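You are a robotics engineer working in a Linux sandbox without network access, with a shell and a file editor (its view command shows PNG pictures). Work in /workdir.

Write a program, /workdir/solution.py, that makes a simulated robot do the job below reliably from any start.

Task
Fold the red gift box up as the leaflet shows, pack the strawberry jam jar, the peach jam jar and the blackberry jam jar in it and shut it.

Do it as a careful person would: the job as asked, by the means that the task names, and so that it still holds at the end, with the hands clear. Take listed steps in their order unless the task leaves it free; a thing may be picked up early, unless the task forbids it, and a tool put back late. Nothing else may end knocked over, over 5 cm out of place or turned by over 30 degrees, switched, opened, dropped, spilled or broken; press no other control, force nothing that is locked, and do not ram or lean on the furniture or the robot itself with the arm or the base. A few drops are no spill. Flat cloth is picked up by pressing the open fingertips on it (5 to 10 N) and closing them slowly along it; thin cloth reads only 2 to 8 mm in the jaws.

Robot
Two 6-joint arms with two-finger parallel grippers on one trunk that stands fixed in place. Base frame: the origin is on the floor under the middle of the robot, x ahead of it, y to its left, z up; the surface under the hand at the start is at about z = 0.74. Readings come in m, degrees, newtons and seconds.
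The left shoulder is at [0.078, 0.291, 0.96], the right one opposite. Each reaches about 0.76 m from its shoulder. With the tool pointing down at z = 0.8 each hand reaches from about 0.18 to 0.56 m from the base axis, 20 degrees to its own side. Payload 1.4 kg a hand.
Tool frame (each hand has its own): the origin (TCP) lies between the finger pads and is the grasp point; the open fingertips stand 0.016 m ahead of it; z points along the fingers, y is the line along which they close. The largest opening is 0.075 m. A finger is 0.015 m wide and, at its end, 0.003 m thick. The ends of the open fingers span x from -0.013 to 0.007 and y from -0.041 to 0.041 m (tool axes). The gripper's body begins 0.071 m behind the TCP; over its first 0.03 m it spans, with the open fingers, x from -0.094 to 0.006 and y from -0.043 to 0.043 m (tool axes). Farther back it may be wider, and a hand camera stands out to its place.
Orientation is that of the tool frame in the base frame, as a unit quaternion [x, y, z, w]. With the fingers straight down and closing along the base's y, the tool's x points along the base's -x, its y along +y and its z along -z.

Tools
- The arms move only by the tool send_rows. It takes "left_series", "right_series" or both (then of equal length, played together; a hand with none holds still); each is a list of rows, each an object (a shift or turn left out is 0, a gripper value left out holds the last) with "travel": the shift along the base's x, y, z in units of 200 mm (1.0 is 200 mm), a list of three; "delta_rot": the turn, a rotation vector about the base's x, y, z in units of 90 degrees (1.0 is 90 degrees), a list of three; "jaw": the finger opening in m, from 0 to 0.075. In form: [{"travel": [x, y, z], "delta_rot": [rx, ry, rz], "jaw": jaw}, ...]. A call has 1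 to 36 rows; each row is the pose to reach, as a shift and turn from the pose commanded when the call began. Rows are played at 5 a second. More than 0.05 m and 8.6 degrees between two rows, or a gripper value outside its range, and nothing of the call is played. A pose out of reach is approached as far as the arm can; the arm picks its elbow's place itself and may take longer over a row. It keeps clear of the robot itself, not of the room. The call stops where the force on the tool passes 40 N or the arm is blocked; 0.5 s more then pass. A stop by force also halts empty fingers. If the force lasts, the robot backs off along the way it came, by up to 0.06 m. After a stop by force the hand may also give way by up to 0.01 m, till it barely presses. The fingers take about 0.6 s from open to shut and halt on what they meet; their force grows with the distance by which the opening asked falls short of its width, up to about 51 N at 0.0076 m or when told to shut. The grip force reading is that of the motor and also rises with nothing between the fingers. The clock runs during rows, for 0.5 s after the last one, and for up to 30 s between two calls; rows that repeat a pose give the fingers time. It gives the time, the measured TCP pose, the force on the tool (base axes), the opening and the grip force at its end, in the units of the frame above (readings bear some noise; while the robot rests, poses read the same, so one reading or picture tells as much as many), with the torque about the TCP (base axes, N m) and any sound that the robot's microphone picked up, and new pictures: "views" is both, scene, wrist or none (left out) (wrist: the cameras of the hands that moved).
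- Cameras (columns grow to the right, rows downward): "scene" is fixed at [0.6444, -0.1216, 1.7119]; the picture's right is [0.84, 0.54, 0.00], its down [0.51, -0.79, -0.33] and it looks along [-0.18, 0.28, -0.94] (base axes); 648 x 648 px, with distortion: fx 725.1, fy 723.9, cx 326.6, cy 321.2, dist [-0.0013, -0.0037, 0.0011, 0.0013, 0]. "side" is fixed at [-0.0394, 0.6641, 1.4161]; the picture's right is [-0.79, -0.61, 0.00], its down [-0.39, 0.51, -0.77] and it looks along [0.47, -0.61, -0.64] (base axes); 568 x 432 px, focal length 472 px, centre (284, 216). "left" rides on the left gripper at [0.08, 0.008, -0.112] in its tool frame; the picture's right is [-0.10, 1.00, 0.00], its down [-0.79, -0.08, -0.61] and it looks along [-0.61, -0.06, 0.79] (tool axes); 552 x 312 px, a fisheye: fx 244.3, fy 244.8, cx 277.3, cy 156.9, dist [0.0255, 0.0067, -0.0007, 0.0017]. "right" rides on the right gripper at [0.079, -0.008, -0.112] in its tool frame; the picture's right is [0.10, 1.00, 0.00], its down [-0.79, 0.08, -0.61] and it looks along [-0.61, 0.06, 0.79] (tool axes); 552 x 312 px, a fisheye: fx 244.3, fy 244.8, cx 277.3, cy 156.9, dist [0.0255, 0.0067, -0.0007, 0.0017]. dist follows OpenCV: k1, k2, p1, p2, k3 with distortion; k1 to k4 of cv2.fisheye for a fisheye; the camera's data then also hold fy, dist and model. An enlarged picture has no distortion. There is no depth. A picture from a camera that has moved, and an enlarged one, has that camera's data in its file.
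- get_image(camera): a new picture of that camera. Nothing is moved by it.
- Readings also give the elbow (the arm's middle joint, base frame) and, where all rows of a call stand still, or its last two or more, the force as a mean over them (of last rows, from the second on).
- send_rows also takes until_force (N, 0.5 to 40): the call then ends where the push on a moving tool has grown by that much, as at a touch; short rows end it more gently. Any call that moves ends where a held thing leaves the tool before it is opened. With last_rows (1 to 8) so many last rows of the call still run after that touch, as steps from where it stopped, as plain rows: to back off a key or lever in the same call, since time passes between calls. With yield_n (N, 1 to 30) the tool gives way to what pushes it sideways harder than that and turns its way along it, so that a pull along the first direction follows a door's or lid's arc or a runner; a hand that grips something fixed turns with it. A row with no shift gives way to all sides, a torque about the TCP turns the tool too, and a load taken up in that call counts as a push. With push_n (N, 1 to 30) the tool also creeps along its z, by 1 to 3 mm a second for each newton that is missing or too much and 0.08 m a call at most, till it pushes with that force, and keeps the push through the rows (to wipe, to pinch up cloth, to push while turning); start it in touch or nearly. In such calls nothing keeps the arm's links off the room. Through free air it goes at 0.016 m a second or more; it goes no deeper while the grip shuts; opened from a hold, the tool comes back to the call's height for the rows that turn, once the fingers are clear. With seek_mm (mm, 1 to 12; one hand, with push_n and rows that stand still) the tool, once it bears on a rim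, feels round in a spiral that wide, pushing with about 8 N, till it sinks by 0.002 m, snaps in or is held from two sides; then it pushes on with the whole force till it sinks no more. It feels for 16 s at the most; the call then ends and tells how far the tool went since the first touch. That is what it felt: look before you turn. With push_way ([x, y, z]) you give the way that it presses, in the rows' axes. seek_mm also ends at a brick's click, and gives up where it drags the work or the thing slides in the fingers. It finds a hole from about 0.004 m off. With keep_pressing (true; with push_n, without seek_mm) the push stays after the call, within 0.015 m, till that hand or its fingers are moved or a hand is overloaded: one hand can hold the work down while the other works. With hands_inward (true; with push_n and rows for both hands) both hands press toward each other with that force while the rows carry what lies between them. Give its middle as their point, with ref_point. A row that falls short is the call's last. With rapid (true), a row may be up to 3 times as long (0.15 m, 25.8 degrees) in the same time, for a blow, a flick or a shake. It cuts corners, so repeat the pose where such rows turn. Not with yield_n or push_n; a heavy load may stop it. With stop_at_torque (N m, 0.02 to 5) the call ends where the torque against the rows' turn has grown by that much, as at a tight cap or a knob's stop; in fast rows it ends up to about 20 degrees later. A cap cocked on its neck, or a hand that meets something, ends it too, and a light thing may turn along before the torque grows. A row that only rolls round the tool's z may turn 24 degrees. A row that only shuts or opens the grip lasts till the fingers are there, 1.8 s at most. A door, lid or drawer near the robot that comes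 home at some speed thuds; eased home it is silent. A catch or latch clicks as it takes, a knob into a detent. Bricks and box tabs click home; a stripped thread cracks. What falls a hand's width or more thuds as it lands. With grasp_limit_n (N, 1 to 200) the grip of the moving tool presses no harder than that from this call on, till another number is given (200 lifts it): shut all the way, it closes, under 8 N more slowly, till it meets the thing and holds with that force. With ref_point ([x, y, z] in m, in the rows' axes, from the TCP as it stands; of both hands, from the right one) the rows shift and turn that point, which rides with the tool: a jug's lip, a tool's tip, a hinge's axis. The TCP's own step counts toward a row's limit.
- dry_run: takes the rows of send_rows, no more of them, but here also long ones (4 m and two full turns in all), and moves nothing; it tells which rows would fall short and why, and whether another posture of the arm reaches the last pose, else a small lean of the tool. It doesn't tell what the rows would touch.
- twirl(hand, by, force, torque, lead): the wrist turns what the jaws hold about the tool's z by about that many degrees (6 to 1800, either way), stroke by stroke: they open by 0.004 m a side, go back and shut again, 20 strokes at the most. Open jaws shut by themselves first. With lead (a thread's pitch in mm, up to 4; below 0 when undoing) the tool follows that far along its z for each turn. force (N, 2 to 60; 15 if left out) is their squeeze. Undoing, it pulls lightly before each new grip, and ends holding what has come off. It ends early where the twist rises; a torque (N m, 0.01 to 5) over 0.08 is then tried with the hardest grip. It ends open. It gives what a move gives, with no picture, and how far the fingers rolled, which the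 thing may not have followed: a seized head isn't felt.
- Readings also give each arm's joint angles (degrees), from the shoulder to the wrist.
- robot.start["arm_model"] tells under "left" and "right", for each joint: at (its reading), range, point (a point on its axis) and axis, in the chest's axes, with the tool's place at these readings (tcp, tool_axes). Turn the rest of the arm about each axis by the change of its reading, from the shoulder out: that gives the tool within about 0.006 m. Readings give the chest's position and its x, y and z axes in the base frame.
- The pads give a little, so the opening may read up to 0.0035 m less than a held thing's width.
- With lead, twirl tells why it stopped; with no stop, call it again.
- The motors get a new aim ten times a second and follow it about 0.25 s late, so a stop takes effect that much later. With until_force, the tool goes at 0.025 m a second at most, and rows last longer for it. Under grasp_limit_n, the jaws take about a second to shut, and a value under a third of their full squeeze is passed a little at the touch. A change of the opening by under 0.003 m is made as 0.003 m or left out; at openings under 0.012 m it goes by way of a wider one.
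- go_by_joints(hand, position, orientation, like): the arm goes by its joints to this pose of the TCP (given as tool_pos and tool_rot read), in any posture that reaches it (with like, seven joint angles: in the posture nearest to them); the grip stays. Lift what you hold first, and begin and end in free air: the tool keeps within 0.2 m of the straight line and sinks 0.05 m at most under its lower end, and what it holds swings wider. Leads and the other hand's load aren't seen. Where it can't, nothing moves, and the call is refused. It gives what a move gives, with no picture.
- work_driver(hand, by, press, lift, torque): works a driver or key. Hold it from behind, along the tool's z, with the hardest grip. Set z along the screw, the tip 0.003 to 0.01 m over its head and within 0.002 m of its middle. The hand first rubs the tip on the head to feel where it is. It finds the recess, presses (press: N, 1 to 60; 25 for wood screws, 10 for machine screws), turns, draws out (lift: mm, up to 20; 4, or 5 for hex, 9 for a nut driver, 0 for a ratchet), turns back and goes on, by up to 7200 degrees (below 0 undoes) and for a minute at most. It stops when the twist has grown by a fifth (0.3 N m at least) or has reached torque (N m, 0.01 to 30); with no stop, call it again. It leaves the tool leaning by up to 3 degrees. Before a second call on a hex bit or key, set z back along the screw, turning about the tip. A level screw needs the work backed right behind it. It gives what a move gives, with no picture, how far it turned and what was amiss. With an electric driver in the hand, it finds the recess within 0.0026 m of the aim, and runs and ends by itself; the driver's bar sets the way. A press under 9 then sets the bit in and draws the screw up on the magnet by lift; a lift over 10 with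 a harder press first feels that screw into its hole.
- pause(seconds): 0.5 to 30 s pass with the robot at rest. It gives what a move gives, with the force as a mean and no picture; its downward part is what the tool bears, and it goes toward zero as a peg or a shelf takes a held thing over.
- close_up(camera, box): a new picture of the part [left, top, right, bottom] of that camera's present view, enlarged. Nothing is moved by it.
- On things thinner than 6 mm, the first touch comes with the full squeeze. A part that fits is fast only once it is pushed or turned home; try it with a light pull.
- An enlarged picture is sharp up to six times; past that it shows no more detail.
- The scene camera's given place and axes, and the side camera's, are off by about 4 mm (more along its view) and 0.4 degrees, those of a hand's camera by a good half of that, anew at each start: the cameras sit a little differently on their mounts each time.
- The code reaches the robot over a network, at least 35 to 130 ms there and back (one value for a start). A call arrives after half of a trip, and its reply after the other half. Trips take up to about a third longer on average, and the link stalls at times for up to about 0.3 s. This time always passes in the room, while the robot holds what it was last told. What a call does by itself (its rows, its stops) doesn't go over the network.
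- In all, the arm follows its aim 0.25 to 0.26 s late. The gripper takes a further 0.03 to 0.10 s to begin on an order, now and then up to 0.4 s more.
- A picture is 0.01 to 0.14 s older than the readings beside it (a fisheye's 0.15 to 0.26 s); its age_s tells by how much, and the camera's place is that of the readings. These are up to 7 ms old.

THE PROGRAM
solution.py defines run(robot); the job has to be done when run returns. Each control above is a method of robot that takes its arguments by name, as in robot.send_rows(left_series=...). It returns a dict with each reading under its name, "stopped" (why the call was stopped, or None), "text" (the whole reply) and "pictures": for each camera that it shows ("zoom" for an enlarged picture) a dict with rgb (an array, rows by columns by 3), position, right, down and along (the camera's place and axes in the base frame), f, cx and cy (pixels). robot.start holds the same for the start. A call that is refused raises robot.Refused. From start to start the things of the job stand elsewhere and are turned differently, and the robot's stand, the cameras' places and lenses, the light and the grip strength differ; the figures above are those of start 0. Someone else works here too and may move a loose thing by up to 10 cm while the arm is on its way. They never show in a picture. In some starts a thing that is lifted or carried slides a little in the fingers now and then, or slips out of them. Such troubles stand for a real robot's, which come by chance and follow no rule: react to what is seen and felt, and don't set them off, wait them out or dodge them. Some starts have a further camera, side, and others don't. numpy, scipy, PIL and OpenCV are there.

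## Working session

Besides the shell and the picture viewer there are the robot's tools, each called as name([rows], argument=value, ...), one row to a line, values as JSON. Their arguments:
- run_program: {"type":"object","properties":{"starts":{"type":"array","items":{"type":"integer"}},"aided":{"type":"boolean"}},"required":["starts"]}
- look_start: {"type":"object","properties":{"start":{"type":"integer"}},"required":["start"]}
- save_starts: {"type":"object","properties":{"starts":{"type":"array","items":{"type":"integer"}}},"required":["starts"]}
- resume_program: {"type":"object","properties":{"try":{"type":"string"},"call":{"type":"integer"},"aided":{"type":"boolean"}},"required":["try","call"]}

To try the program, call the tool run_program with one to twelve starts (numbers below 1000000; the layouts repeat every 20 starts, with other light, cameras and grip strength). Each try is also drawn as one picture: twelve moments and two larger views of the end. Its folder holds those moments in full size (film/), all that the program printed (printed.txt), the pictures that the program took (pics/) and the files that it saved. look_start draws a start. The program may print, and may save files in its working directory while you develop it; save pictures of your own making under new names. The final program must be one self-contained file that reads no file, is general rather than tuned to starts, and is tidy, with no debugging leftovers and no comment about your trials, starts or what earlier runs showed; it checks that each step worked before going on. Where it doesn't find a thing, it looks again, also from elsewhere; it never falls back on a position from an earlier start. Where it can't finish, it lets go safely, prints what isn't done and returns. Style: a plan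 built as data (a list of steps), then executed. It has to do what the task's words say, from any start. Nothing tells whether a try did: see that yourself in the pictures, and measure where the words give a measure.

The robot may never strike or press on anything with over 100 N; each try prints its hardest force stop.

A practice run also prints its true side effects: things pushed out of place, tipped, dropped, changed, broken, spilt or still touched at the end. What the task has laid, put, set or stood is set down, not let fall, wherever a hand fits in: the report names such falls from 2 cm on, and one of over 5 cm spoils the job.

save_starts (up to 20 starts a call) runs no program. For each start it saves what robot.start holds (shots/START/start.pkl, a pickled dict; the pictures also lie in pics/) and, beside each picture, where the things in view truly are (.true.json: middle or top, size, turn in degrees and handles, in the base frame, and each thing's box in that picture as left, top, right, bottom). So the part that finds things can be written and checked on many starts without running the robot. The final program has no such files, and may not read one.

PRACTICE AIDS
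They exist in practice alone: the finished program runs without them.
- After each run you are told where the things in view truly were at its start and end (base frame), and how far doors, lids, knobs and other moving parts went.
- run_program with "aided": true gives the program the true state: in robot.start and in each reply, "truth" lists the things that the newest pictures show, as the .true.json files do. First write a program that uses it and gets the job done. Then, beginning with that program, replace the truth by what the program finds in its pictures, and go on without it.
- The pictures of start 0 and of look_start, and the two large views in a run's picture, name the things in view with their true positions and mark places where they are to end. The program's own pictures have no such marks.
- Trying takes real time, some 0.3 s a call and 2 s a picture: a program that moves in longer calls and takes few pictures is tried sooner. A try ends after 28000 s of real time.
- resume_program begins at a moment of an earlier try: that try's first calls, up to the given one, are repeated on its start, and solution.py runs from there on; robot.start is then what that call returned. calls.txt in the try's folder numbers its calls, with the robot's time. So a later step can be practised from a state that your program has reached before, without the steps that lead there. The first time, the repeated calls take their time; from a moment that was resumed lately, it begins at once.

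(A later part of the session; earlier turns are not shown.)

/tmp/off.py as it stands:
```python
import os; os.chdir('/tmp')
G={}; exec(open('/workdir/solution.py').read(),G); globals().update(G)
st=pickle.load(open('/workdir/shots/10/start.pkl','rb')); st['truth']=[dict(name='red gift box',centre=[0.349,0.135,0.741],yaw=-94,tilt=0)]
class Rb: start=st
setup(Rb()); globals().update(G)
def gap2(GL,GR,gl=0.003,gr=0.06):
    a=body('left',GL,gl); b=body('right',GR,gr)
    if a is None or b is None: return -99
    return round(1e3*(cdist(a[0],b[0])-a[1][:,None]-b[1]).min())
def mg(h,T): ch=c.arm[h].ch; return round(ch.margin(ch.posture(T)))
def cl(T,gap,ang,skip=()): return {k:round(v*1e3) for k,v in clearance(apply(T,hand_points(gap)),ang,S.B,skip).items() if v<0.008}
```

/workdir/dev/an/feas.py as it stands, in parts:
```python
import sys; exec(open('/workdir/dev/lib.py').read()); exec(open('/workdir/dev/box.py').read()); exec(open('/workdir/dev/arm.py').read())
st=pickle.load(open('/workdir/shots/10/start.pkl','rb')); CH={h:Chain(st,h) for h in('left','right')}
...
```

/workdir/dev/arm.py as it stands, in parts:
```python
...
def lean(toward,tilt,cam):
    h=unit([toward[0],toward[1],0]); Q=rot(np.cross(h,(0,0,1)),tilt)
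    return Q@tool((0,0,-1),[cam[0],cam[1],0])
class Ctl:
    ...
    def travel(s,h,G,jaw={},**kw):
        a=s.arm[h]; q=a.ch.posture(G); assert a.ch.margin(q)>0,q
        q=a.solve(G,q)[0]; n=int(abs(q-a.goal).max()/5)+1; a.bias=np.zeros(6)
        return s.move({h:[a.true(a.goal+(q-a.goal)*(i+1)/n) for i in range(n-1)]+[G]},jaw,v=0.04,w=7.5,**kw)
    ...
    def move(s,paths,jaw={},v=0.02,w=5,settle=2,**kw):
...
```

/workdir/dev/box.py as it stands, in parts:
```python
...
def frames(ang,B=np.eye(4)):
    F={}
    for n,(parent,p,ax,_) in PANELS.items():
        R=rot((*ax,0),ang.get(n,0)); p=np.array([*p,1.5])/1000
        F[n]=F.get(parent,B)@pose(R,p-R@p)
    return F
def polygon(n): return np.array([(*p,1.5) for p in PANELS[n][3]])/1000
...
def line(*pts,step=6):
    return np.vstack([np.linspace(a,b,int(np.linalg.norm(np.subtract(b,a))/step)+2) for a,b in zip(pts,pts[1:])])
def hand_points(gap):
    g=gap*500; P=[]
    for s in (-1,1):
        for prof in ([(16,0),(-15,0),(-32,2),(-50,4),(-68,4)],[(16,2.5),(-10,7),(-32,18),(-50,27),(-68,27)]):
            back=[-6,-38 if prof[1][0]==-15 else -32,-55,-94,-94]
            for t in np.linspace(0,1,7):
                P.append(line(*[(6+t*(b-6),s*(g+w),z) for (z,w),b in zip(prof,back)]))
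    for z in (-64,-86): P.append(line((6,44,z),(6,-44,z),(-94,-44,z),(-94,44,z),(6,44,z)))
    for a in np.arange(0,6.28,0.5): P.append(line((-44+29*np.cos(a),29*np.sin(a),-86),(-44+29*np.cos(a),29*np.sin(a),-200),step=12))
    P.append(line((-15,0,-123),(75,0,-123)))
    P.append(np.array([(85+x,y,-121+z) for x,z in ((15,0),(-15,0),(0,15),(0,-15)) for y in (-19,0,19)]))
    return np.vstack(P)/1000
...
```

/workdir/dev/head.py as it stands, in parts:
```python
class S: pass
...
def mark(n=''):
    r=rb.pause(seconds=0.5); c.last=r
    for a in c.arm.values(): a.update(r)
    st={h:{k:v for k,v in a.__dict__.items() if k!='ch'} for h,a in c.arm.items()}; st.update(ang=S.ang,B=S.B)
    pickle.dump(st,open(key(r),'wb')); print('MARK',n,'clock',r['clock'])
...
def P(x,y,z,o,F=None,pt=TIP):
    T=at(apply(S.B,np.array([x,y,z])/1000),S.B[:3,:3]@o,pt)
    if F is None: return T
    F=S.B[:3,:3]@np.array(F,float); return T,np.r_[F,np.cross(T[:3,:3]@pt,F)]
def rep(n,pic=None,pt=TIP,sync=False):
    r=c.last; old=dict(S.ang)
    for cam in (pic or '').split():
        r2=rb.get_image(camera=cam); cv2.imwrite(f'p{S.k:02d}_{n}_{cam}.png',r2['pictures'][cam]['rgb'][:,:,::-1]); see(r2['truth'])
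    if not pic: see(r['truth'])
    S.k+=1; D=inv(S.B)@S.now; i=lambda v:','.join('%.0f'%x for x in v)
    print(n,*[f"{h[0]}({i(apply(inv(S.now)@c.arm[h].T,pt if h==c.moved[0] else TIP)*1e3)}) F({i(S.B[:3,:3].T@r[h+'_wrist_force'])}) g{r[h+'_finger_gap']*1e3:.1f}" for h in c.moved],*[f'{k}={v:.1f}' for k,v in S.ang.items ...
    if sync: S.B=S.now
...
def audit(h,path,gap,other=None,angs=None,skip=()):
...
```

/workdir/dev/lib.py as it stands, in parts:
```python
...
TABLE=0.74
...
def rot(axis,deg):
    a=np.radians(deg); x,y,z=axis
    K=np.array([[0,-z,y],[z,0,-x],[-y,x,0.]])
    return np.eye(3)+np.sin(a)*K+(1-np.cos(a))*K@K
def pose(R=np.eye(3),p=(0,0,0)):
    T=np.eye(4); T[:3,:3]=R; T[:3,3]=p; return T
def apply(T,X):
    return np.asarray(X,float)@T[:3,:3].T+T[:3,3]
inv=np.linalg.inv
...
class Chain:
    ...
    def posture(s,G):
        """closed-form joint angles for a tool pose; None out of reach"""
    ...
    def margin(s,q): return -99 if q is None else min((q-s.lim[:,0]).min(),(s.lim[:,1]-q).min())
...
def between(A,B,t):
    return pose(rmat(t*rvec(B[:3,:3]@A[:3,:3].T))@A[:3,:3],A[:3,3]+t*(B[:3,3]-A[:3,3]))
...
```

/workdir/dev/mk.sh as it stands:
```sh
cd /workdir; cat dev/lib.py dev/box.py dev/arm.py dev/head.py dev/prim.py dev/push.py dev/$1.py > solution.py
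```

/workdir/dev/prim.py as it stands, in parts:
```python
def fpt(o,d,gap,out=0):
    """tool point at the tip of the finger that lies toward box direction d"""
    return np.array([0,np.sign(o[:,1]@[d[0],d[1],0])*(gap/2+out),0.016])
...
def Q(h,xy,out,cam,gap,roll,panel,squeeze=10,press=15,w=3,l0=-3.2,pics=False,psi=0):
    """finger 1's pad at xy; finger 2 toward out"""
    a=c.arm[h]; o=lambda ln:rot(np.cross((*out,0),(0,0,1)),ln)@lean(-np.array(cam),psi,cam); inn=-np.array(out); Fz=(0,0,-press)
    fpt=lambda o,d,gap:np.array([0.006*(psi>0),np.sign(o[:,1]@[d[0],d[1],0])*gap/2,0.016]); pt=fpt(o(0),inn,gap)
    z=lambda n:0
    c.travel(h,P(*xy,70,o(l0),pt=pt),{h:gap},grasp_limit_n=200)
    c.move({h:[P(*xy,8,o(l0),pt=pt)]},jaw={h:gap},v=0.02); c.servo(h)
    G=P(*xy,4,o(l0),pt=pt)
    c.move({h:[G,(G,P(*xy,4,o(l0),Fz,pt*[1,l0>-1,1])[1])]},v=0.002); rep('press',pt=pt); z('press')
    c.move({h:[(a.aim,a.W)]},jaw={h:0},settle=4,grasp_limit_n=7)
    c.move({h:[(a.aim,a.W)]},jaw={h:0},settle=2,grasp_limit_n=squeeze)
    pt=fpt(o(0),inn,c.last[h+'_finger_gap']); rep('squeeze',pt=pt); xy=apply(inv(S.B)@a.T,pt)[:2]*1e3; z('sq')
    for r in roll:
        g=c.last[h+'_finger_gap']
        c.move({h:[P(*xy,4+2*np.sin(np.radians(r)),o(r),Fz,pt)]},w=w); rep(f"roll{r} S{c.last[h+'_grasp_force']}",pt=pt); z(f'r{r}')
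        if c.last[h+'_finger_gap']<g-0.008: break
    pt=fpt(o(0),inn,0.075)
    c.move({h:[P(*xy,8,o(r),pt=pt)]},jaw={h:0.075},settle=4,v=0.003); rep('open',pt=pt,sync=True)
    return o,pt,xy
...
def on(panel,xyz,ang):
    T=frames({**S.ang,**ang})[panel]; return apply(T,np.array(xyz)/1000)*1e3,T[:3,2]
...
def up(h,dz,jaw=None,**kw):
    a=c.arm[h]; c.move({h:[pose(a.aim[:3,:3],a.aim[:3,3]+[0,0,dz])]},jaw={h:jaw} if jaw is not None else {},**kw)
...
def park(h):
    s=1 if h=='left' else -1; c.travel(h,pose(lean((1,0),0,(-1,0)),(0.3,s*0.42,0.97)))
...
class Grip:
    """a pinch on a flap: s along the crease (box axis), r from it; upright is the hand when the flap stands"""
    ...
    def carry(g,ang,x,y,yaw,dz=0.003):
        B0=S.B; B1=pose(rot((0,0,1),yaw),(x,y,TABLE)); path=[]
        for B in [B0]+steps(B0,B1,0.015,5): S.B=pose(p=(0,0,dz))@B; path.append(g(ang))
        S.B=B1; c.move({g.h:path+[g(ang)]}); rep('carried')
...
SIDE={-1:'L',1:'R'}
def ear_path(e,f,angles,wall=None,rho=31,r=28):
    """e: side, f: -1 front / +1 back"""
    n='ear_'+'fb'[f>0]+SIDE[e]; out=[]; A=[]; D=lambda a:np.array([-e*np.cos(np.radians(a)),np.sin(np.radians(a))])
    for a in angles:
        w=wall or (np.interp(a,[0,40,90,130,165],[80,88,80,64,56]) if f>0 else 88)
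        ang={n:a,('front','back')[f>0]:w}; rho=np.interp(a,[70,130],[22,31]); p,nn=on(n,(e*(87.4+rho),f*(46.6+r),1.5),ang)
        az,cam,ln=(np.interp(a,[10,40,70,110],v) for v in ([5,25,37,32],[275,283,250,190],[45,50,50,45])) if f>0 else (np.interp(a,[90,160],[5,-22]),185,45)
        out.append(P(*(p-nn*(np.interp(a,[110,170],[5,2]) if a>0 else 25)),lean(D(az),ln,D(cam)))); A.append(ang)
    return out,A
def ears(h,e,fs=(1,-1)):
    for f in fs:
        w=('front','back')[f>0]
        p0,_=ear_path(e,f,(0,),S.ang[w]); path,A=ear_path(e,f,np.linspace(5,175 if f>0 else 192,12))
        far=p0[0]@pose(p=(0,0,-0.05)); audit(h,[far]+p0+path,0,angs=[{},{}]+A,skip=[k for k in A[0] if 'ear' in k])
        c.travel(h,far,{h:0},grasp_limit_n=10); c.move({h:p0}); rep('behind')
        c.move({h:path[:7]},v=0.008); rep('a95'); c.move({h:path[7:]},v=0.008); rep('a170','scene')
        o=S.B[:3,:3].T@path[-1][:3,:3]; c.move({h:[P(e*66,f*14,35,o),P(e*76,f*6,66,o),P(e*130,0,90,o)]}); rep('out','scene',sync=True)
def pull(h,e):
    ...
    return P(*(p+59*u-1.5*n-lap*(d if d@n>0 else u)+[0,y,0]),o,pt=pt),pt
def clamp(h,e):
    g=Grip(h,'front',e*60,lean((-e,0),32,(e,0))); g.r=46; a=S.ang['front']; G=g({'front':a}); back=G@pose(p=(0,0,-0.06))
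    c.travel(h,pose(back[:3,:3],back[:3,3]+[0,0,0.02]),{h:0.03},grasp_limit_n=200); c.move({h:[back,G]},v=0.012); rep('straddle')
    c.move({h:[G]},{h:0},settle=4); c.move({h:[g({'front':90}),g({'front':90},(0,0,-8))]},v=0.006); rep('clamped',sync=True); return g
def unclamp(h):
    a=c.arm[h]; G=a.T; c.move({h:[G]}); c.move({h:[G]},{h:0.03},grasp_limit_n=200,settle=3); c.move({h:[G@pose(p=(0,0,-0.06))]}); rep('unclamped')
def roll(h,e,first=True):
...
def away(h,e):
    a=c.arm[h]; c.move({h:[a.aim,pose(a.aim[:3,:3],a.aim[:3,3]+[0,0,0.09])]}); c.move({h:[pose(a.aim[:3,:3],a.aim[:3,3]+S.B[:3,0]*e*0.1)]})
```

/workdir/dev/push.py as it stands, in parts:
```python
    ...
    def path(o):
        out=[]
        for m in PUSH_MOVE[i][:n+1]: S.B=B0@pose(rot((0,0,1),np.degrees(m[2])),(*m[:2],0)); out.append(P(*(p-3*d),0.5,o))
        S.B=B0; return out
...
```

```bash
cd /workdir; python3 - <<'E'
s=open('/workdir/dev/box.py').read()
s=s.replace("    for z in (-64,-86): P.append(line((6,44,z),(6,-44,z),(-94,-44,z),(-94,44,z),(6,44,z)))\n","    for z in (-64,-86): P.append(line((6,44,z),(6,-44,z),(-94,-44,z),(-94,44,z),(6,44,z)))\n    k=max(44,65-g)\n    for z in (-68,-86): P.append(line((-5,k,z),(-5,-k,z),(-85,-k,z),(-85,k,z),(-5,k,z)))\n")
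open('/workdir/dev/box.py','w').write(s)
E
sh dev/mk.sh e29; cat > /tmp/g2.py <<'E'
exec(open('/tmp/off.py').read())
import sys
from scipy.optimize import differential_evolution as de
h=sys.argv[1]; e=1 if h=='right' else -1; sd=SIDE[e]; k='left' if e>0 else 'right'
Bs=[pose(rot((0,0,1),-90),(0.375,0.225,TABLE))]; S.B=Bs[0]
HP=hand_points(0); HP=HP[np.unique((HP/0.011).round(),axis=0,return_index=True)[1]]; SH=HP[HP[:,2]<-0.012]
D=lambda a:np.array([-e*np.cos(np.radians(a)),np.sin(np.radians(a))])
CL=Grip(k,'front',-e*60,lean((e,0),32,(-e,0))); CL.r=46; CL=CL({'front':90}); O=apply(CL,HP)
def dist(X,ang,names):
    F=frames(ang,S.B); out=[]
    for n in names:
        Y=apply(inv(F[n]),X); Y=Y[abs(Y[:,2])<0.03]
        if not len(Y): out.append(0.03); continue
        poly=polygon(n)[:,:2]; a=poly; d=np.roll(poly,-1,0)-a; v=Y[:,None,:2]-a
        t=np.clip((v*d).sum(2)/(d*d).sum(1),0,1); ee=np.linalg.norm(v-t[...,None]*d,axis=2).min(1)
        ins=(((v[...,1]>0)!=(v[...,1]>d[:,1]))&(v[...,0]<d[:,0]*v[...,1]/np.where(d[:,1]==0,1e-9,d[:,1]))).sum(1)%2==1
        out.append(np.hypot(np.where(ins,0,ee),Y[:,2]-0.0015).min()-0.0015)
    return out
def ev(x,a,walls):
    az,cam,ln=x; n='ear_b'+sd; res={}
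    for w in walls:
        ang={n:max(a,0),'back':w,'front':90,'innerL':20,'innerR':20,'tuck':20}; rho=np.interp(a,[70,130],[23,31]); p,nn=on(n,(e*(87.4+rho),46.6+24,1.5),ang)
        G=P(*(p-nn*(4 if a>=0 else 22)),lean(D(az),ln,D(cam))); X=apply(G,HP); ch=c.arm[h].ch
        names=['wing'+sd,'lid','inner'+sd,'ear_f'+sd,'front']
        d=dict(zip(names,dist(X,ang,names))); d['table']=X[:,2].min()-TABLE+0.005; d['joint']=ch.margin(ch.posture(G))/1e3; d['arms']=cdist(X,O).min()-0.012
        d['back']=dist(apply(G,SH),ang,['back'])[0]+0.012; d['ear']=dist(apply(G,SH),ang,[n])[0]+0.017
        for kk,v in d.items(): res[kk]=min(res.get(kk,1),v)
    return res
for a,walls in ((-1,(62,85)),(20,(70,95)),(50,(70,92)),(80,(65,88)),(120,(55,72)),(170,(50,62))):
    rows=[]
    for az in range(-10,61,12):
        for cam in range(180,361,20):
            for ln in (35,45,55):
                r=ev((az,cam,ln),a,walls); rows.append((round(min(r.values())*1e3),az,cam,ln,min(r,key=r.get)))
    rows.sort(reverse=True); print(a,rows[:14],flush=True)
E
(python3 /tmp/g2.py left > /tmp/g2l.txt &) ; python3 /tmp/g2.py right; sleep 3; cat /tmp/g2l.txt
```

```text
-1 [(13, 2, 260, 55, 'wingR'), (11, 14, 280, 55, 'innerR'), (11, -10, 320, 35, 'wingR'), (11, -10, 240, 55, 'wingR'), (10, -10, 340, 35, 'joint'), (9, 14, 260, 55, 'wingR'), (9, 2, 240, 55, 'wingR'), (9, -10, 260, 55, 'wingR'), (8, 2, 340, 35, 'joint'), (7, 26, 260, 55, 'innerR'), (7, 2, 300, 45, 'wingR'), (6, 14, 340, 35, 'joint'), (5, 38, 340, 35, 'joint'), (5, 26, 340, 35, 'joint')]
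20 [(13, 2, 320, 45, 'innerR'), (13, 2, 260, 55, 'wingR'), (11, 50, 280, 55, 'wingR'), (11, 14, 320, 45, 'innerR'), (11, -10, 260, 55, 'wingR'), (10, 38, 180, 55, 'wingR'), (10, 26, 320, 45, 'innerR'), (10, 14, 260, 55, 'innerR'), (10, -10, 320, 45, 'table'), (9, 38, 320, 45, 'wingR'), (9, 26, 260, 55, 'wingR'), (8, 14, 300, 45, 'wingR'), (8, -10, 340, 35, 'joint'), (8, -10, 300, 45, 'wingR')]
50 [(16, 38, 180, 55, 'ear_fR'), (12, 38, 200, 55, 'wingR'), (11, 26, 180, 55, 'wingR'), (10, 50, 300, 45, 'wingR'), (9, 50, 280, 55, 'wingR'), (9, 50, 200, 55, 'ear_fR'), (9, 50, 200, 45, 'lid'), (9, 50, 180, 55, 'ear_fR'), (9, 38, 180, 45, 'wingR'), (9, 2, 320, 45, 'wingR'), (8, 50, 320, 45, 'wingR'), (8, 50, 300, 55, 'innerR'), (8, 50, 180, 45, 'wingR'), (8, 26, 320, 45, 'innerR')]
80 [(14, 50, 320, 45, 'wingR'), (14, 50, 200, 45, 'wingR'), (14, 50, 180, 45, 'ear_fR'), (14, 38, 200, 55, 'ear_fR'), (12, 50, 300, 55, 'innerR'), (12, 50, 300, 45, 'wingR'), (12, 38, 180, 55, 'ear_fR'), (12, 26, 180, 55, 'wingR'), (9, 50, 280, 55, 'wingR'), (9, 38, 320, 45, 'wingR'), (9, 38, 300, 45, 'wingR'), (9, 38, 280, 55, 'wingR'), (9, 38, 200, 45, 'wingR'), (9, 38, 180, 45, 'wingR')]
120 [(27, 50, 280, 55, 'ear_fR'), (25, 50, 260, 55, 'front'), (23, 50, 240, 45, 'wingR'), (20, 38, 220, 45, 'wingR'), (19, 38, 240, 55, 'wingR'), (19, 38, 180, 35, 'arms'), (19, 26, 180, 45, 'wingR'), (18, 50, 320, 35, 'wingR'), (18, 38, 200, 45, 'ear_fR'), (17, 50, 240, 55, 'front'), (17, 50, 220, 45, 'arms'), (15, 50, 300, 55, 'ear_fR'), (15, 50, 280, 45, 'wingR'), (15, 38, 300, 55, 'innerR')]
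170 [(18, 50, 240, 55, 'lid'), (16, 50, 280, 55, 'lid'), (16, 38, 220, 45, 'lid'), (15, 50, 300, 55, 'lid'), (15, 50, 260, 55, 'lid'), (14, 50, 240, 45, 'lid'), (14, 38, 200, 45, 'arms'), (14, 26, 180, 45, 'ear_fR'), (13, 38, 240, 55, 'lid'), (12, 50, 320, 45, 'wingR'), (12, 26, 180, 35, 'arms'), (11, 50, 260, 45, 'wingR'), (10, 38, 220, 35, 'lid'), (10, 38, 180, 35, 'arms')]
-1 [(16, -10, 340, 35, 'table'), (15, 2, 340, 35, 'wingL'), (13, -10, 360, 35, 'innerL'), (11, 14, 340, 35, 'wingL'), (11, 14, 280, 55, 'innerL'), (11, -10, 320, 35, 'wingL'), (10, 2, 260, 55, 'joint'), (9, 38, 340, 35, 'wingL'), (9, 14, 260, 55, 'wingL'), (9, 2, 240, 55, 'wingL'), (8, 26, 340, 35, 'wingL'), (8, 2, 360, 35, 'innerL'), (7, 26, 260, 55, 'innerL'), (7, 2, 300, 45, 'wingL')]
20 [(13, 2, 320, 45, 'innerL'), (12, 2, 260, 55, 'wingL'), (11, 50, 280, 55, 'wingL'), (11, 38, 180, 55, 'wingL'), (11, 14, 340, 35, 'innerL'), (11, 14, 320, 45, 'innerL'), (10, 26, 340, 35, 'wingL'), (10, 26, 320, 45, 'innerL'), (10, 14, 260, 55, 'innerL'), (10, 2, 340, 35, 'innerL'), (10, -10, 360, 35, 'innerL'), (10, -10, 320, 45, 'table'), (9, 38, 320, 45, 'wingL'), (9, 26, 260, 55, 'wingL')]
50 [(12, 38, 200, 55, 'wingL'), (11, 38, 180, 55, 'joint'), (10, 50, 300, 45, 'wingL'), (9, 50, 280, 55, 'wingL'), (9, 50, 200, 55, 'ear_fL'), (9, 50, 200, 45, 'lid'), (9, 2, 320, 45, 'wingL'), (8, 50, 360, 35, 'wingL'), (8, 50, 320, 45, 'wingL'), (8, 50, 300, 55, 'innerL'), (8, 50, 180, 55, 'ear_fL'), (8, 50, 180, 45, 'wingL'), (8, 38, 180, 45, 'wingL'), (8, 14, 320, 45, 'innerL')]
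80 [(14, 50, 200, 45, 'ear_fL'), (14, 50, 180, 45, 'ear_fL'), (14, 38, 200, 55, 'ear_fL'), (13, 50, 320, 45, 'wingL'), (12, 50, 300, 55, 'innerL'), (12, 38, 180, 55, 'ear_fL'), (11, 50, 300, 45, 'wingL'), (9, 50, 360, 35, 'wingL'), (9, 50, 280, 55, 'wingL'), (9, 38, 300, 45, 'wingL'), (9, 38, 280, 55, 'wingL'), (9, 38, 200, 45, 'wingL'), (9, 38, 180, 45, 'wingL'), (9, 26, 200, 55, 'wingL')]
120 [(27, 50, 280, 55, 'ear_fL'), (25, 50, 260, 55, 'front'), (23, 50, 240, 45, 'wingL'), (20, 38, 220, 45, 'wingL'), (19, 50, 360, 35, 'ear_fL'), (19, 50, 340, 35, 'ear_fL'), (19, 38, 360, 35, 'innerL'), (19, 38, 240, 55, 'wingL'), (19, 38, 180, 35, 'arms'), (18, 50, 320, 35, 'wingL'), (18, 38, 200, 45, 'ear_fL'), (17, 50, 240, 55, 'front'), (17, 50, 220, 45, 'arms'), (15, 50, 300, 55, 'ear_fL')]
170 [(18, 50, 240, 55, 'lid'), (16, 50, 280, 55, 'lid'), (16, 38, 220, 45, 'lid'), (15, 50, 300, 55, 'lid'), (15, 50, 260, 55, 'lid'), (14, 50, 240, 45, 'lid'), (14, 38, 200, 45, 'arms'), (14, 26, 180, 45, 'ear_fL'), (13, 38, 240, 55, 'lid'), (12, 50, 320, 45, 'wingL'), (12, 26, 180, 35, 'arms'), (11, 50, 260, 45, 'wingL'), (10, 38, 360, 35, 'ear_fL'), (10, 38, 220, 35, 'lid')]
```

```bash
cd /workdir; python3 - <<'E'
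s=open('/tmp/g2.py').read()
s=s[:s.index("for a,walls in")].replace("'innerL':20,'innerR':20,","").replace("46.6+24","46.6+27")
s+='''
for a,walls in ((-1,(62,85)),(15,(70,92)),(35,(70,92)),(55,(70,92)),(80,(65,88)),(120,(55,72)),(170,(50,62))):
    rows=[]
    for az in range(0,61,10):
        for cam in range(240,301,15):
            for ln in (50,55,60,65):
                r=ev((az,cam,ln),a,walls); rows.append((round(min(r.values())*1e3),az,cam,ln,min(r,key=r.get)[:4]))
    rows.sort(reverse=True); print(a,*[' '.join(map(str,r))+';' for r in rows[:12]],flush=True)
'''
open('/tmp/g3.py','w').write(s)
E
(python3 /tmp/g3.py left > /tmp/g2l.txt &) ; python3 /tmp/g3.py right; sleep 2; cat /tmp/g2l.txt
```

```text
-1 16 20 255 60 wing; 15 40 270 60 wing; 15 0 240 60 tabl; 14 30 270 60 wing; 14 0 270 55 wing; 13 20 300 50 wing; 13 10 255 60 tabl; 13 0 255 55 wing; 12 10 285 50 wing; 12 10 270 55 wing; 11 20 285 55 wing; 11 20 270 60 tabl;
15 20 60 300 60 inne; 19 50 285 60 wing; 19 30 270 60 wing; 19 0 255 60 wing; 18 60 300 55 wing; 18 40 270 65 inne; 17 50 300 55 wing; 17 40 285 60 inne; 17 40 285 55 wing; 17 10 255 65 tabl; 16 40 300 55 wing; 16 20 300 55 tabl;
35 21 60 300 60 inne; 21 50 300 55 wing; 20 60 300 55 wing; 19 50 285 60 wing; 19 40 300 55 wing; 19 40 285 55 wing; 19 30 270 60 wing; 18 40 285 60 inne; 18 40 270 65 wing; 17 30 300 55 wing; 16 50 300 60 inne; 16 50 300 50 wing;
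55 23 50 300 55 wing; 20 60 300 60 inne; 19 60 300 55 wing; 19 40 300 55 wing; 18 50 300 50 wing; 18 40 285 60 inne; 17 50 285 60 wing; 17 40 285 55 wing; 16 30 300 55 wing; 16 30 285 55 wing; 16 30 270 60 wing; 15 60 285 65 tabl;
80 22 40 300 55 wing; 21 50 300 55 wing; 19 60 285 60 ear_; 17 50 300 60 inne; 17 30 300 55 wing; 16 60 300 55 ear_; 16 60 270 60 ear_; 16 50 300 50 wing; 16 50 285 65 inne; 16 50 285 60 wing; 16 40 300 50 wing; 16 40 285 60 wing;
120 30 60 270 50 wing; 28 50 270 55 wing; 26 60 285 50 ear_; 26 60 255 50 fron; 26 50 285 55 ear_; 26 50 270 60 ear_; 26 50 255 55 fron; 26 40 270 65 inne; 24 60 270 55 ear_; 24 50 240 50 fron; 23 50 285 50 wing; 23 40 240 55 wing;
170 19 60 285 60 lid; 18 60 270 60 tabl; 18 60 255 55 lid; 18 50 240 55 lid; 17 60 285 55 lid; 17 60 270 55 lid; 16 60 255 50 lid; 16 50 285 60 lid; 16 50 255 60 tabl; 16 50 240 50 lid; 15 60 300 55 ear_; 15 60 300 50 lid;
-1 15 40 270 60 wing; 15 30 270 60 wing; 15 20 255 60 wing; 13 20 300 50 wing; 13 10 255 60 tabl; 12 10 285 50 wing; 12 10 270 55 wing; 11 20 285 55 wing; 11 20 270 60 tabl; 11 20 255 55 wing; 11 10 255 55 wing; 11 10 240 60 wing;
15 20 60 300 60 inne; 19 50 285 60 wing; 19 30 270 60 wing; 18 60 300 55 wing; 18 40 270 65 inne; 17 50 300 55 wing; 17 40 285 60 inne; 16 40 300 55 wing; 16 40 285 55 wing; 16 20 300 55 tabl; 16 20 270 60 inne; 16 20 255 65 wing;
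35 21 60 300 60 inne; 21 50 300 55 wing; 20 60 300 55 wing; 19 50 285 60 wing; 19 40 300 55 wing; 19 40 285 55 wing; 19 30 270 60 wing; 18 40 285 60 inne; 18 40 270 65 wing; 18 30 300 55 wing; 17 30 285 55 wing; 16 50 300 60 inne;
55 23 50 300 55 wing; 20 60 300 60 inne; 19 60 300 55 wing; 19 40 300 55 wing; 18 40 285 60 inne; 17 50 300 50 wing; 17 50 285 60 wing; 17 40 285 55 wing; 16 30 300 55 wing; 16 30 270 60 wing; 15 60 285 65 tabl; 15 50 300 60 inne;
80 21 50 300 55 wing; 21 40 300 55 wing; 18 60 285 60 ear_; 17 50 300 60 inne; 16 60 300 55 ear_; 16 60 270 60 ear_; 16 50 300 50 wing; 16 50 285 65 inne; 16 50 285 60 wing; 16 50 255 60 wing; 16 40 300 50 wing; 16 40 285 60 wing;
120 28 50 270 55 wing; 27 60 270 50 join; 26 60 285 50 ear_; 26 50 285 55 ear_; 26 50 270 60 ear_; 26 50 255 55 fron; 26 40 270 65 join; 25 60 255 50 join; 24 60 270 55 join; 24 50 240 50 fron; 23 40 240 55 wing; 22 50 285 60 ear_;
170 19 60 285 60 lid; 18 60 270 60 tabl; 18 60 255 55 lid; 18 50 240 55 lid; 17 60 285 55 lid; 17 60 270 55 lid; 16 60 255 50 lid; 16 50 285 60 lid; 16 50 255 60 tabl; 16 50 240 50 lid; 15 60 300 55 ear_; 15 60 300 50 lid;
```

```bash
cd /workdir; python3 - <<'E'
s=open('/workdir/dev/prim.py').read()
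s=s.replace("np.interp(a,[10,40,70,110],v) for v in ([5,25,37,32],[275,283,250,190],[45,50,50,45])","np.interp(a,[0,20,50,80,120,170],v) for v in ([15,28,40,45,48,48],[275,283,295,295,270,245],[57,57,55,55,55,53])")
s=s.replace("rho=np.interp(a,[70,130],[22,31])","rho=np.interp(a,[70,130],[23,31])").replace("def ear_path(e,f,angles,wall=None,rho=31,r=28)","def ear_path(e,f,angles,wall=None,rho=31,r=27)").replace("if a>0 else 25)","if a>0 else 22)")
s=s.replace("def clamp(h,e):","def clamp(h,e,to=None):").replace("c.move({h:[G]},{h:0},settle=4); c.move({h:[g({'front':90}),g({'front':90},(0,0,-8))]},v=0.006); rep('clamped',sync=True); return g",
"""c.move({h:[G]},{h:0},settle=4); c.move({h:[g({'front':90})]},v=0.006)
    if to: rep('pinched',sync=True); g.carry({'front':90},*to)
    c.move({h:[g({'front':90},(0,0,-8))]},v=0.006); rep('clamped','scene',sync=True); return g""")
s=s.replace("rep('behind')\n        c.move({h:path[:7]},v=0.008); rep('a95')","\n        c.move({h:path[:7]},v=0.008); rep('a95')".lstrip(' ')).replace("c.move({h:p0}); \n","c.move({h:p0})\n")
s=s.replace("c.move({h:[P(e*66,f*14,35,o),P(e*76,f*6,66,o),P(e*130,0,90,o)]})","c.move({h:[P(e*66,f*14,38,o),P(e*76,f*4,66,o),P(e*130,0,90,o)]})")
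s+='''def crease_inner(h,e):
    o,pt,xy=Q(h,(e*151,-5),(e,0),(0,-1),0.072,(52,),'inner'+SIDE[e],psi=27)
    c.move({h:[P(e*165,-5,40,o(45),pt=pt),P(e*165,-10,90,o(20),pt=pt),P(e*150,-10,130,o(0),pt=pt)]}); rep('up','scene',sync=True)
def leave(h,e): unclamp(h); away(h,e)
'''
s=s.replace("rep('press',pt=pt); z('press')","z('press')").replace("rep('squeeze',pt=pt); xy","xy").replace("rep('open',pt=pt,sync=True)","pass")
open('/workdir/dev/prim.py','w').write(s)
E
cat > dev/e30.py <<'E'
def main():
    up('left',0.04); clamp('left',-1,(0.375,0.225,-90)); mark(); ears('right',1); leave('left',-1); mark(); clamp('right',1); ears('left',-1); leave('right',1); park('right'); mark()
    crease_inner('left',1); crease_inner('left',-1); mark()
E
sh dev/mk.sh e30; python3 dev/dry.py 255.2
```

```text
out r(130,-0,90) F(0,1,-0) g2.0 box 0,0,0,0,0 
unclamped l(-83,-47,85) F(1,0,-0) g30.0 box 0,0,0,0,0 
IK miss left 0.009544622749671378 [ -29.2637   16.4906   98.7127   83.8864   62.2952 -118.    ]
ABORT

dry ok, calls 21
  check right {'back': (1, 13), 'ear_fR': (7, 13), 'joints': (46, 5), 'arms': (54, 13), 'mount': (89, 8)}
  check right {'front': (-1, 13), 'lid': (-1, 11), 'tuck': (4, 10), 'wingR': (0, 11), 'joints': (49, 11), 'arms': (36, 13), 'mount': (72, 0)}
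IK miss left 0.009544622749671378 [ -29.2637   16.4906   98.7127   83.8864   62.2952 -118.    ]
ABORT
```

```bash
cd /workdir; python3 - <<'E'
s=open('/workdir/dev/prim.py').read()
s=s.replace("def leave(h,e): unclamp(h); away(h,e)","def ready(h,e): c.travel(h,P(e*170,-40,130,lean((-e,0.5),20,(e*0.5,-1))))\ndef leave(h,e): unclamp(h); ready(h,e)")
open('/workdir/dev/prim.py','w').write(s)
E
sh dev/mk.sh e30; python3 dev/dry.py 255.2
```

```text
a170 l(-57,58,27) F(1,0,-0) g2.0 box 0,0,0,0,0 
out l(-130,0,90) F(1,0,-0) g2.0 box 0,0,0,0,0 
  check left {'front': (-1, 13), 'lid': (-1, 11), 'tuck': (4, 10), 'wingL': (0, 11), 'joints': (-13, 0), 'arms': (36, 13), 'mount': (72, 0)}

Traceback (most recent call last):
  File "/workdir/dev/dry.py", line 41, in <module>
    with contextlib.redirect_stdout(o): G['run'](rb)
                                        ~~~~~~~~^^^^
  File "<string>", line 326, in run
  File "<string>", line 526, in main
  File "<string>", line 410, in ears
  File "<string>", line 217, in travel
AssertionError: [ -36.8231   26.6495  122.6473   58.4759   53.0648 -131.2337]
```

```bash
cd /workdir; python3 - <<'E'
s=open('/tmp/g2.py').read()
s=s[:s.index("def ev(")]
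s+='''
def ev(x,a):
    az,cam,ln=x; n='ear_f'+sd
    ang={n:max(a,0),'back':64,'front':90,'ear_b'+sd:90,'tuck':20}; rho=np.interp(a,[70,130],[23,31]); p,nn=on(n,(e*(87.4+rho),-46.6-27,1.5),ang)
    G=P(*(p-nn*(5 if a>=0 else 22)),lean(D(az),ln,D(cam))); X=apply(G,HP); ch=c.arm[h].ch
    names=['wing'+sd,'lid','inner'+sd,'ear_b'+sd]
    d=dict(zip(names,dist(X,ang,names))); d['table']=X[:,2].min()-TABLE+0.005; d['joint']=ch.margin(ch.posture(G))/1e3; d['arms']=cdist(X,O).min()-0.012
    d['front']=dist(apply(G,SH),ang,['front'])[0]+0.012; d['ear']=dist(apply(G,SH),ang,[n])[0]+0.015; d['mount']=X[:,0].min()-0.18
    return d
for a in (-1,30,60,90,130,176):
    rows=[]
    for az in range(-45,26,10):
        for cam in range(180,381,20):
            for ln in (15,30,45):
                r=ev((az,cam,ln),a); rows.append((round(min(r.values())*1e3),az,cam,ln,min(r,key=r.get)[:4]))
    rows.sort(reverse=True); print(a,*[' '.join(map(str,r))+';' for r in rows[:16]],flush=True)
'''
open('/tmp/g4.py','w').write(s)
E
(python3 /tmp/g4.py left > /tmp/g2l.txt &) ; python3 /tmp/g4.py right; sleep 2; cat /tmp/g2l.txt
```

```text
-1 30 25 200 30 wing; 30 25 180 30 wing; 30 15 180 30 wing; 30 5 180 30 wing; 30 -5 180 30 ear; 29 25 200 45 tabl; 29 15 220 45 moun; 29 15 200 45 tabl; 29 15 180 45 tabl; 29 5 200 45 tabl; 29 5 180 45 tabl; 28 25 180 15 fron; 28 15 200 30 ear; 28 -5 180 45 ear; 27 15 180 15 fron; 27 5 220 45 ear;
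30 31 5 280 45 ear; 31 5 260 45 ear; 31 5 240 45 ear; 30 25 300 30 wing; 30 25 180 45 tabl; 30 15 300 45 wing; 30 15 300 30 ear; 30 15 280 45 wing; 30 15 280 30 ear; 30 15 260 45 wing; 30 15 240 45 wing; 30 15 220 45 tabl; 30 5 220 45 wing; 29 25 220 45 tabl; 29 25 200 45 tabl; 29 15 260 30 ear;
60 33 15 300 45 inne; 33 15 280 45 tabl; 32 15 260 45 tabl; 32 5 260 45 tabl; 31 5 240 45 tabl; 30 25 300 45 wing; 30 25 240 45 wing; 30 15 280 30 wing; 30 15 260 30 ear; 30 15 240 45 wing; 30 15 220 45 tabl; 30 5 280 45 wing; 30 5 220 45 tabl; 30 -5 200 45 tabl; 29 25 300 30 ear; 29 25 280 45 moun;
90 30 25 300 45 wing; 29 25 280 45 ear_; 29 25 260 45 ear_; 29 25 240 45 ear_; 29 25 220 45 tabl; 29 5 200 45 tabl; 29 -5 180 45 ear; 28 15 220 45 ear_; 28 15 200 45 ear; 28 5 180 45 ear; 28 -15 180 30 ear; 27 15 300 45 inne; 27 5 200 30 ear; 27 -5 200 30 ear_; 27 -5 180 30 ear; 27 -15 180 45 wing;
130 26 -5 180 45 ear_; 25 5 200 45 fron; 23 5 180 45 fron; 23 -5 200 45 ear_; 22 -15 180 45 ear_; 21 -15 180 30 arms; 19 25 300 45 ear_; 19 25 280 45 ear_; 19 15 220 45 fron; 19 15 200 45 fron; 19 5 220 30 wing; 19 -5 180 30 arms; 18 15 220 30 arms; 18 15 180 45 fron; 18 15 180 30 arms; 18 5 180 30 arms;
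176 16 5 180 45 fron; 16 -25 180 45 fron; 14 25 280 15 fron; 14 5 200 45 fron; 14 -5 300 15 fron; 14 -5 240 30 fron; 14 -25 320 15 fron; 13 25 300 45 fron; 13 25 260 30 fron; 13 25 220 45 fron; 13 25 180 45 fron; 13 15 320 15 fron; 13 15 300 45 fron; 13 15 280 45 fron; 13 15 280 30 fron; 13 15 280 15 fron;
-1 30 25 360 30 wing; 30 25 360 15 wing; 30 25 340 30 wing; 30 25 340 15 wing; 30 15 380 15 wing; 30 15 360 30 wing; 30 15 360 15 wing; 30 15 340 30 wing; 30 15 340 15 wing; 30 5 380 30 wing; 30 5 380 15 ear; 30 5 360 30 wing; 30 5 360 15 ear; 30 5 340 30 ear; 30 5 340 15 ear; 30 -5 360 30 ear;
30 32 5 260 45 ear; 31 5 280 45 ear; 31 5 240 45 ear; 30 25 380 30 wing; 30 25 360 30 wing; 30 25 340 30 ear; 30 25 320 30 ear; 30 25 300 30 wing; 30 15 380 30 wing; 30 15 360 30 wing; 30 15 340 30 ear; 30 15 300 45 wing; 30 15 300 30 ear; 30 15 280 45 wing; 30 15 280 30 ear; 30 15 260 45 wing;
60 33 15 280 45 tabl; 32 15 300 45 inne; 32 15 260 45 tabl; 32 5 260 45 tabl; 31 5 240 45 tabl; 30 25 380 30 wing; 30 25 360 30 wing; 30 25 340 30 wing; 30 25 300 45 wing; 30 25 240 45 wing; 30 15 380 30 wing; 30 15 360 30 wing; 30 15 340 30 wing; 30 15 320 30 ear; 30 15 280 30 wing; 30 15 260 30 ear;
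90 30 25 340 30 fron; 30 25 300 45 wing; 30 15 340 30 inne; 30 15 320 30 ear; 30 5 360 30 wing; 30 5 340 30 inne; 30 -5 380 30 ear; 30 -5 360 30 inne; 30 -5 340 30 inne; 30 -15 380 30 ear_; 30 -15 360 30 inne; 29 25 280 45 ear_; 29 25 260 45 ear_; 29 25 240 45 ear_; 29 25 220 45 tabl; 29 15 360 30 fron;
130 25 5 200 45 fron; 25 -5 380 30 ear; 25 -15 360 30 ear_; 24 -5 360 30 ear; 23 -5 200 45 ear_; 23 -15 380 30 ear_; 23 -15 360 15 ear; 23 -25 360 15 arms; 22 5 380 30 ear; 22 5 340 30 ear; 22 -5 360 15 ear; 22 -15 380 15 ear; 22 -25 380 15 arms; 21 5 360 30 ear; 21 5 360 15 ear; 21 -5 380 15 ear;
176 17 -35 340 30 fron; 16 5 360 30 fron; 16 -35 360 30 fron; 16 -45 360 30 ear_; 14 25 280 15 fron; 14 25 180 45 fron; 14 15 360 30 fron; 14 15 340 30 fron; 14 5 360 15 arms; 14 -5 360 15 fron; 14 -5 300 15 fron; 14 -5 240 30 fron; 14 -25 340 30 fron; 14 -25 320 15 fron; 14 -45 380 30 fron; 13 25 300 30 fron;
```

```bash
cd /workdir; python3 - <<'E'
s=open('/workdir/dev/prim.py').read()
s=s.replace("(np.interp(a,[90,160],[5,-22]),185,45)","(np.interp(a,[90,160],[5,-22]),*((185,45) if e>0 else (355,30)))")
open('/workdir/dev/prim.py','w').write(s)
E
sh dev/mk.sh e30; python3 dev/dry.py 255.2
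```

```text
dry ok, calls 57
  check right {'back': (1, 13), 'ear_fR': (7, 13), 'joints': (46, 5), 'arms': (54, 13), 'mount': (89, 8)}
  check right {'front': (-1, 13), 'lid': (-1, 11), 'tuck': (4, 10), 'wingR': (0, 11), 'joints': (49, 11), 'arms': (36, 13), 'mount': (72, 0)}
  check left {'back': (1, 13), 'ear_fL': (7, 13), 'joints': (17, 0), 'arms': (54, 13), 'mount': (89, 8)}
  check left {'front': (-1, 13), 'joints': (39, 11), 'arms': (54, 13), 'mount': (76, 0)}
```

resume_program(try="044_start10", call=118, aided=true)

```text
start 10: the program ran to its end; ended at 435 s after 82 calls; force stops 0; side effects: none; picture: runs/061_start10/film.png
truly, at the start (base frame, m): red gift box middle [0.349, 0.135, 0.741], turned -94.0 degrees; strawberry jam jar middle [0.284, -0.252, 0.761], turned -77.0 degrees; red gift box inside top [0.353, 0.135, 0.743], turned -94.0 degrees; peach jam jar middle [0.357, -0.235, 0.761], turned -77.0 degrees; blackberry jam jar middle [0.43, -0.218, 0.761], turned -77.0 degrees; tasting jar tray middle [0.357, -0.235, 0.746], turned -77.0 degrees; red gift box front wall middle [0.274, 0.14, 0.741], turned to 0.0 degrees (shut 90.0, open 0.0); red gift box right front ear middle [0.268, 0.033, 0.741], turned to -0.0 degrees (shut 90.0, open 0.0); red gift box right outer wall middle [0.341, 0.015, 0.741], turned to -0.0 degrees (shut 90.0, open 0.0); red gift box right inner wall middle [0.336, -0.049, 0.741], turned to -0.0 degrees (shut 90.0, open 0.0); red gift box back wall middle [0.425, 0.13, 0.741], turned to -0.0 degrees (shut 90.0, open 0.0); red gift box right wall top middle [0.338, -0.017, 0.741], turned to -0.0 degrees (shut 90.0, open 0.0); red gift box right back ear middle [0.415, 0.022,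 0.741], turned to 0.0 degrees (shut 90.0, open 0.0); red gift box left front ear middle [0.283, 0.247, 0.741], turned to -0.0 degrees (shut 90.0, open 0.0); red gift box left outer wall middle [0.358, 0.255, 0.741], turned to -0.0 degrees (shut 90.0, open 0.0); red gift box left back ear middle [0.43, 0.237, 0.741], turned to 0.0 degrees (shut 90.0, open 0.0)
truly, at the end (base frame, m): red gift box middle [0.408, 0.204, 0.742], turned -101.0 degrees; strawberry jam jar middle [0.284, -0.252, 0.761], turned -77.0 degrees; red gift box inside top [0.412, 0.203, 0.743], turned -101.0 degrees; peach jam jar middle [0.357, -0.235, 0.761], turned -77.0 degrees; blackberry jam jar middle [0.43, -0.218, 0.761], turned -77.0 degrees; red gift box left inner wall middle [0.442, 0.383, 0.751], turned to 21.1 degrees (shut 90.0, open 0.0); red gift box left lid wing middle [0.516, 0.285, 0.834], turned to -1.1 degrees (shut 90.0, open 0.0); red gift box left wall top middle [0.437, 0.354, 0.742], turned to -1.2 degrees (shut 90.0, open 0.0); red gift box left front ear middle [0.382, 0.297, 0.775], turned to 92.6 degrees (shut 90.0, open 0.0); red gift box left outer wall middle [0.43, 0.322, 0.742], turned to 0.1 degrees (shut 90.0, open 0.0); red gift box left back ear middle [0.486, 0.298, 0.766], turned to -1.1 degrees (shut 90.0, open 0.0); red gift box lid middle [0.497, 0.187, 0.834], turned to -0.2 degrees (shut 90.0, open 0.0); red gift box tuck flap middle [0.519, 0.182, 0.9], turned to 19.1 degrees (shut 90.0, open 0.0); red gift box front wall middle [0.348, 0.216, 0.767], turned to 60.6 degrees (shut 90.0, open 0.0); red gift box back wall middle [0.466, 0.193, 0.768], turned to 64.5 degrees (shut 90.0, open 0.0); red gift box right front ear middle [0.349, 0.127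, 0.775], turned to 91.5 degrees (shut 90.0, open 0.0)
truly, parts that move: red gift box front wall turns from 90 (shut) to 0 (open) degrees: 0 at the start, -0.1 to 141.9 on the way, 60.6 at the end; red gift box right front ear turns from 90 (shut) to 0 (open) degrees: -0 at the start, -8.5 to 172 on the way, 91.5 at the end; red gift box right outer wall turns from 90 (shut) to 0 (open) degrees: -0 at the start, -0.1 to 1.1 on the way, 0 at the end; red gift box right inner wall turns from 90 (shut) to 0 (open) degrees: -0 at the start, -0.1 to 0.6 on the way, 0.3 at the end; red gift box back wall turns from 90 (shut) to 0 (open) degrees: -0 at the start, -0.1 to 140 on the way, 64.5 at the end; red gift box right wall top turns from 90 (shut) to 0 (open) degrees: -0 at the start, -0.5 to 0.2 on the way, -0.3 at the end; red gift box right back ear turns from 90 (shut) to 0 (open) degrees: 0 at the start, -7.3 to 172 on the way, 72.6 at the end; red gift box left front ear turns from 90 (shut) to 0 (open) degrees: -0 at the start, -8.5 to 172 on the way, 92.6 at the end
straddle l(-52,-61,30) F(-2,-1,2) g30.4 box -0,-0,0,1,0 
pinched l(-52,-49,34) F(1,-3,1) g2.6 front=88.5 back=77.2 outerL=0.5 box 1,6,-1,2,0 
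carried l(-51,-49,33) F(2,0,3) g2.6 front=89.1 back=76.6 box 0,5,0,1,0 
clamped l(-53,-48,33) F(1,-1,11) g2.6 box 1,5,0,2,0 
MARK  clock 273.1
  check right {'back': (1, 13), 'joints': (47, 5), 'arms': (57, 13), 'mount': (94, 8)}
a95 r(99,31,23) F(3,-1,-3) g0.0 ear_bR=72.0 box 0,-1,-1,2,0 
a170 r(61,58,22) F(5,-5,3) g0.0 back=49.6 ear_bR=172.0 box -1,-1,-1,1,0 
out r(134,4,87) F(-4,2,-2) g0.0 ear_bR=91.6 box -1,-1,-1,2,0 
  check right {'front': (-1, 13), 'joints': (49, 11), 'arms': (36, 13), 'mount': (82, 0)}
a95 r(93,-20,22) F(5,-5,2) g0.0 back=60.1 ear_fR=89.9 box 0,0,0,2,0 
a170 r(56,-39,27) F(-5,7,-2) g0.0 ear_fR=172.0 box 0,0,0,2,0 
out r(132,-2,89) F(-4,4,-1) g0.0 ear_fR=91.5 box 0,0,0,1,0 
unclamped l(-81,-54,83) F(2,-1,-2) g30.4 front=75.9 box -2,1,-1,1,0 
MARK  clock 313.5
straddle r(54,-55,31) F(6,-1,1) g30.0 back=62.4 box -2,1,-1,1,0 
clamped r(53,-50,32) F(1,-1,8) g2.6 front=88.8 back=63.3 box -1,8,-1,1,0 
  check left {'back': (1, 13), 'joints': (12, 0), 'arms': (59, 13), 'mount': (105, 8)}
a95 l(-94,17,32) F(-3,2,-2) g0.0 front=89.4 box 4,3,-3,1,0 
a170 l(-62,51,25) F(1,-3,1) g0.0 back=62.6 box 4,3,-2,1,0 
out l(-134,-10,87) F(4,-2,1) g0.0 box 4,3,-2,1,0 
  check left {'front': (-1, 13), 'joints': (34, 0), 'arms': (52, 13), 'mount': (114, 0)}
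a95 l(-89,-18,27) F(2,-4,2) g0.0 ear_fL=101.2 box -0,0,0,1,0 
a170 l(-59,-40,25) F(-1,5,-2) g0.0 ear_fL=172.0 box -1,-2,1,1,0 
out l(-131,2,89) F(3,-5,1) g0.0 ear_fL=92.5 box -1,-2,1,1,0 
unclamped r(87,-54,80) F(-6,2,-1) g29.4 front=74.2 ear_fR=86.8 box -1,1,1,1,0 
MARK  clock 369.0
roll52 S14.9 l(150,-5,-6) F(2,1,12) g0.0 front=59.6 lid=-0.1 ear_fR=158.3 ear_bR=72.0 topR=-0.5 innerR=0.6 box 29,16,-6,2,0 
up l(165,-4,133) F(-4,-4,-1) g74.9 back=64.4 ear_fR=91.7 ear_bR=72.6 box 23,20,-8,1,0 
roll52 S9.8 l(-155,-2,5) F(2,-0,16) g54.5 front=60.0 ear_fL=107.4 wingL=-1.1 topL=0.6 innerL=53.1 box -5,0,0,2,0 
up l(-185,-4,133) F(3,-4,-1) g74.9 front=60.6 ear_fL=92.6 topL=-1.2 innerL=21.1 box -5,0,0,2,0 
MARK  clock 434.9
```

```bash
cd /workdir
python3 - <<'E'
s=open('/workdir/dev/prim.py').read()
s=s.replace("if a>0 else 22)","if a>0 else (34 if f>0 else 22))")
s=s.replace("far=p0[0]@pose(p=(0,0,-0.05)); audit(h,[far]+p0+path,0,angs=[{},{}]+A,skip=[k for k in A[0] if 'ear' in k])","far=pose(p=S.B[:3,:3]@[e*0.035,f*0.012,0.035])@p0[0]; audit(h,[between(far,p0[0],t) for t in (0,0.3,0.6,1)],0)")
s=s.replace("    c.move({h:[G,(G,P(*xy,4,o(l0),Fz,pt*[1,l0>-1,1])[1])]},v=0.002); z('press')","    c.move({h:[G,(G,P(*xy,4,o(l0),Fz,pt*[1,l0>-1,1])[1])]},v=0.002); rep('press',pt=pt)")
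s=s.replace("pt=fpt(o(0),inn,c.last[h+'_finger_gap']); xy","pt=fpt(o(0),inn,c.last[h+'_finger_gap']); rep('squeeze',pt=pt)\n    if c.last[h+'_finger_gap']<0.04: roll=(0,); print('Q MISSED')\n    xy")
open('/workdir/dev/prim.py','w').write(s)
E
grep pause runs/061_start10/calls.txt | tail -4; cat > dev/e31.py <<'E'
def main():
    clamp('right',1); ears('left',-1); leave('right',1); park('right'); mark()
    crease_inner('left',1); crease_inner('left',-1); mark()
E
sh dev/mk.sh e31; python3 dev/dry.py 313.5
```

```text
127 273.1 s pause
146 313.5 s pause
172 369.0 s pause
200 434.9 s pause
dry ok, calls 36
  check left {'table': (1, 3), 'ear_bL': (8, 3), 'joints': (11, 0), 'arms': (168, 3), 'mount': (194, 3)}
  check left {'joints': (39, 0), 'arms': (108, 3), 'mount': (78, 0)}
```

```bash
cd /workdir; python3 - <<'E'
s=open('/workdir/dev/prim.py').read()
s=s.replace("out.append(P(*(p-nn*(np.interp(a,[110,170],[5,2]) if a>0 else (34 if f>0 else 22))),","out.append(P(*(p-nn*np.interp(a,[110,170],[5,2]) if a>0 else p+[0,f*(38 if f>0 else 22),2]),")
open('/workdir/dev/prim.py','w').write(s)
E
sh dev/mk.sh e31; python3 dev/dry.py 313.5
```

```text
dry ok, calls 36
  check left {'joints': (7, 0), 'arms': (168, 3), 'mount': (203, 3)}
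check tight before report 2 {'leftjoint': -4}
  check left {'joints': (37, 0), 'arms': (110, 3), 'mount': (77, 0)}
```

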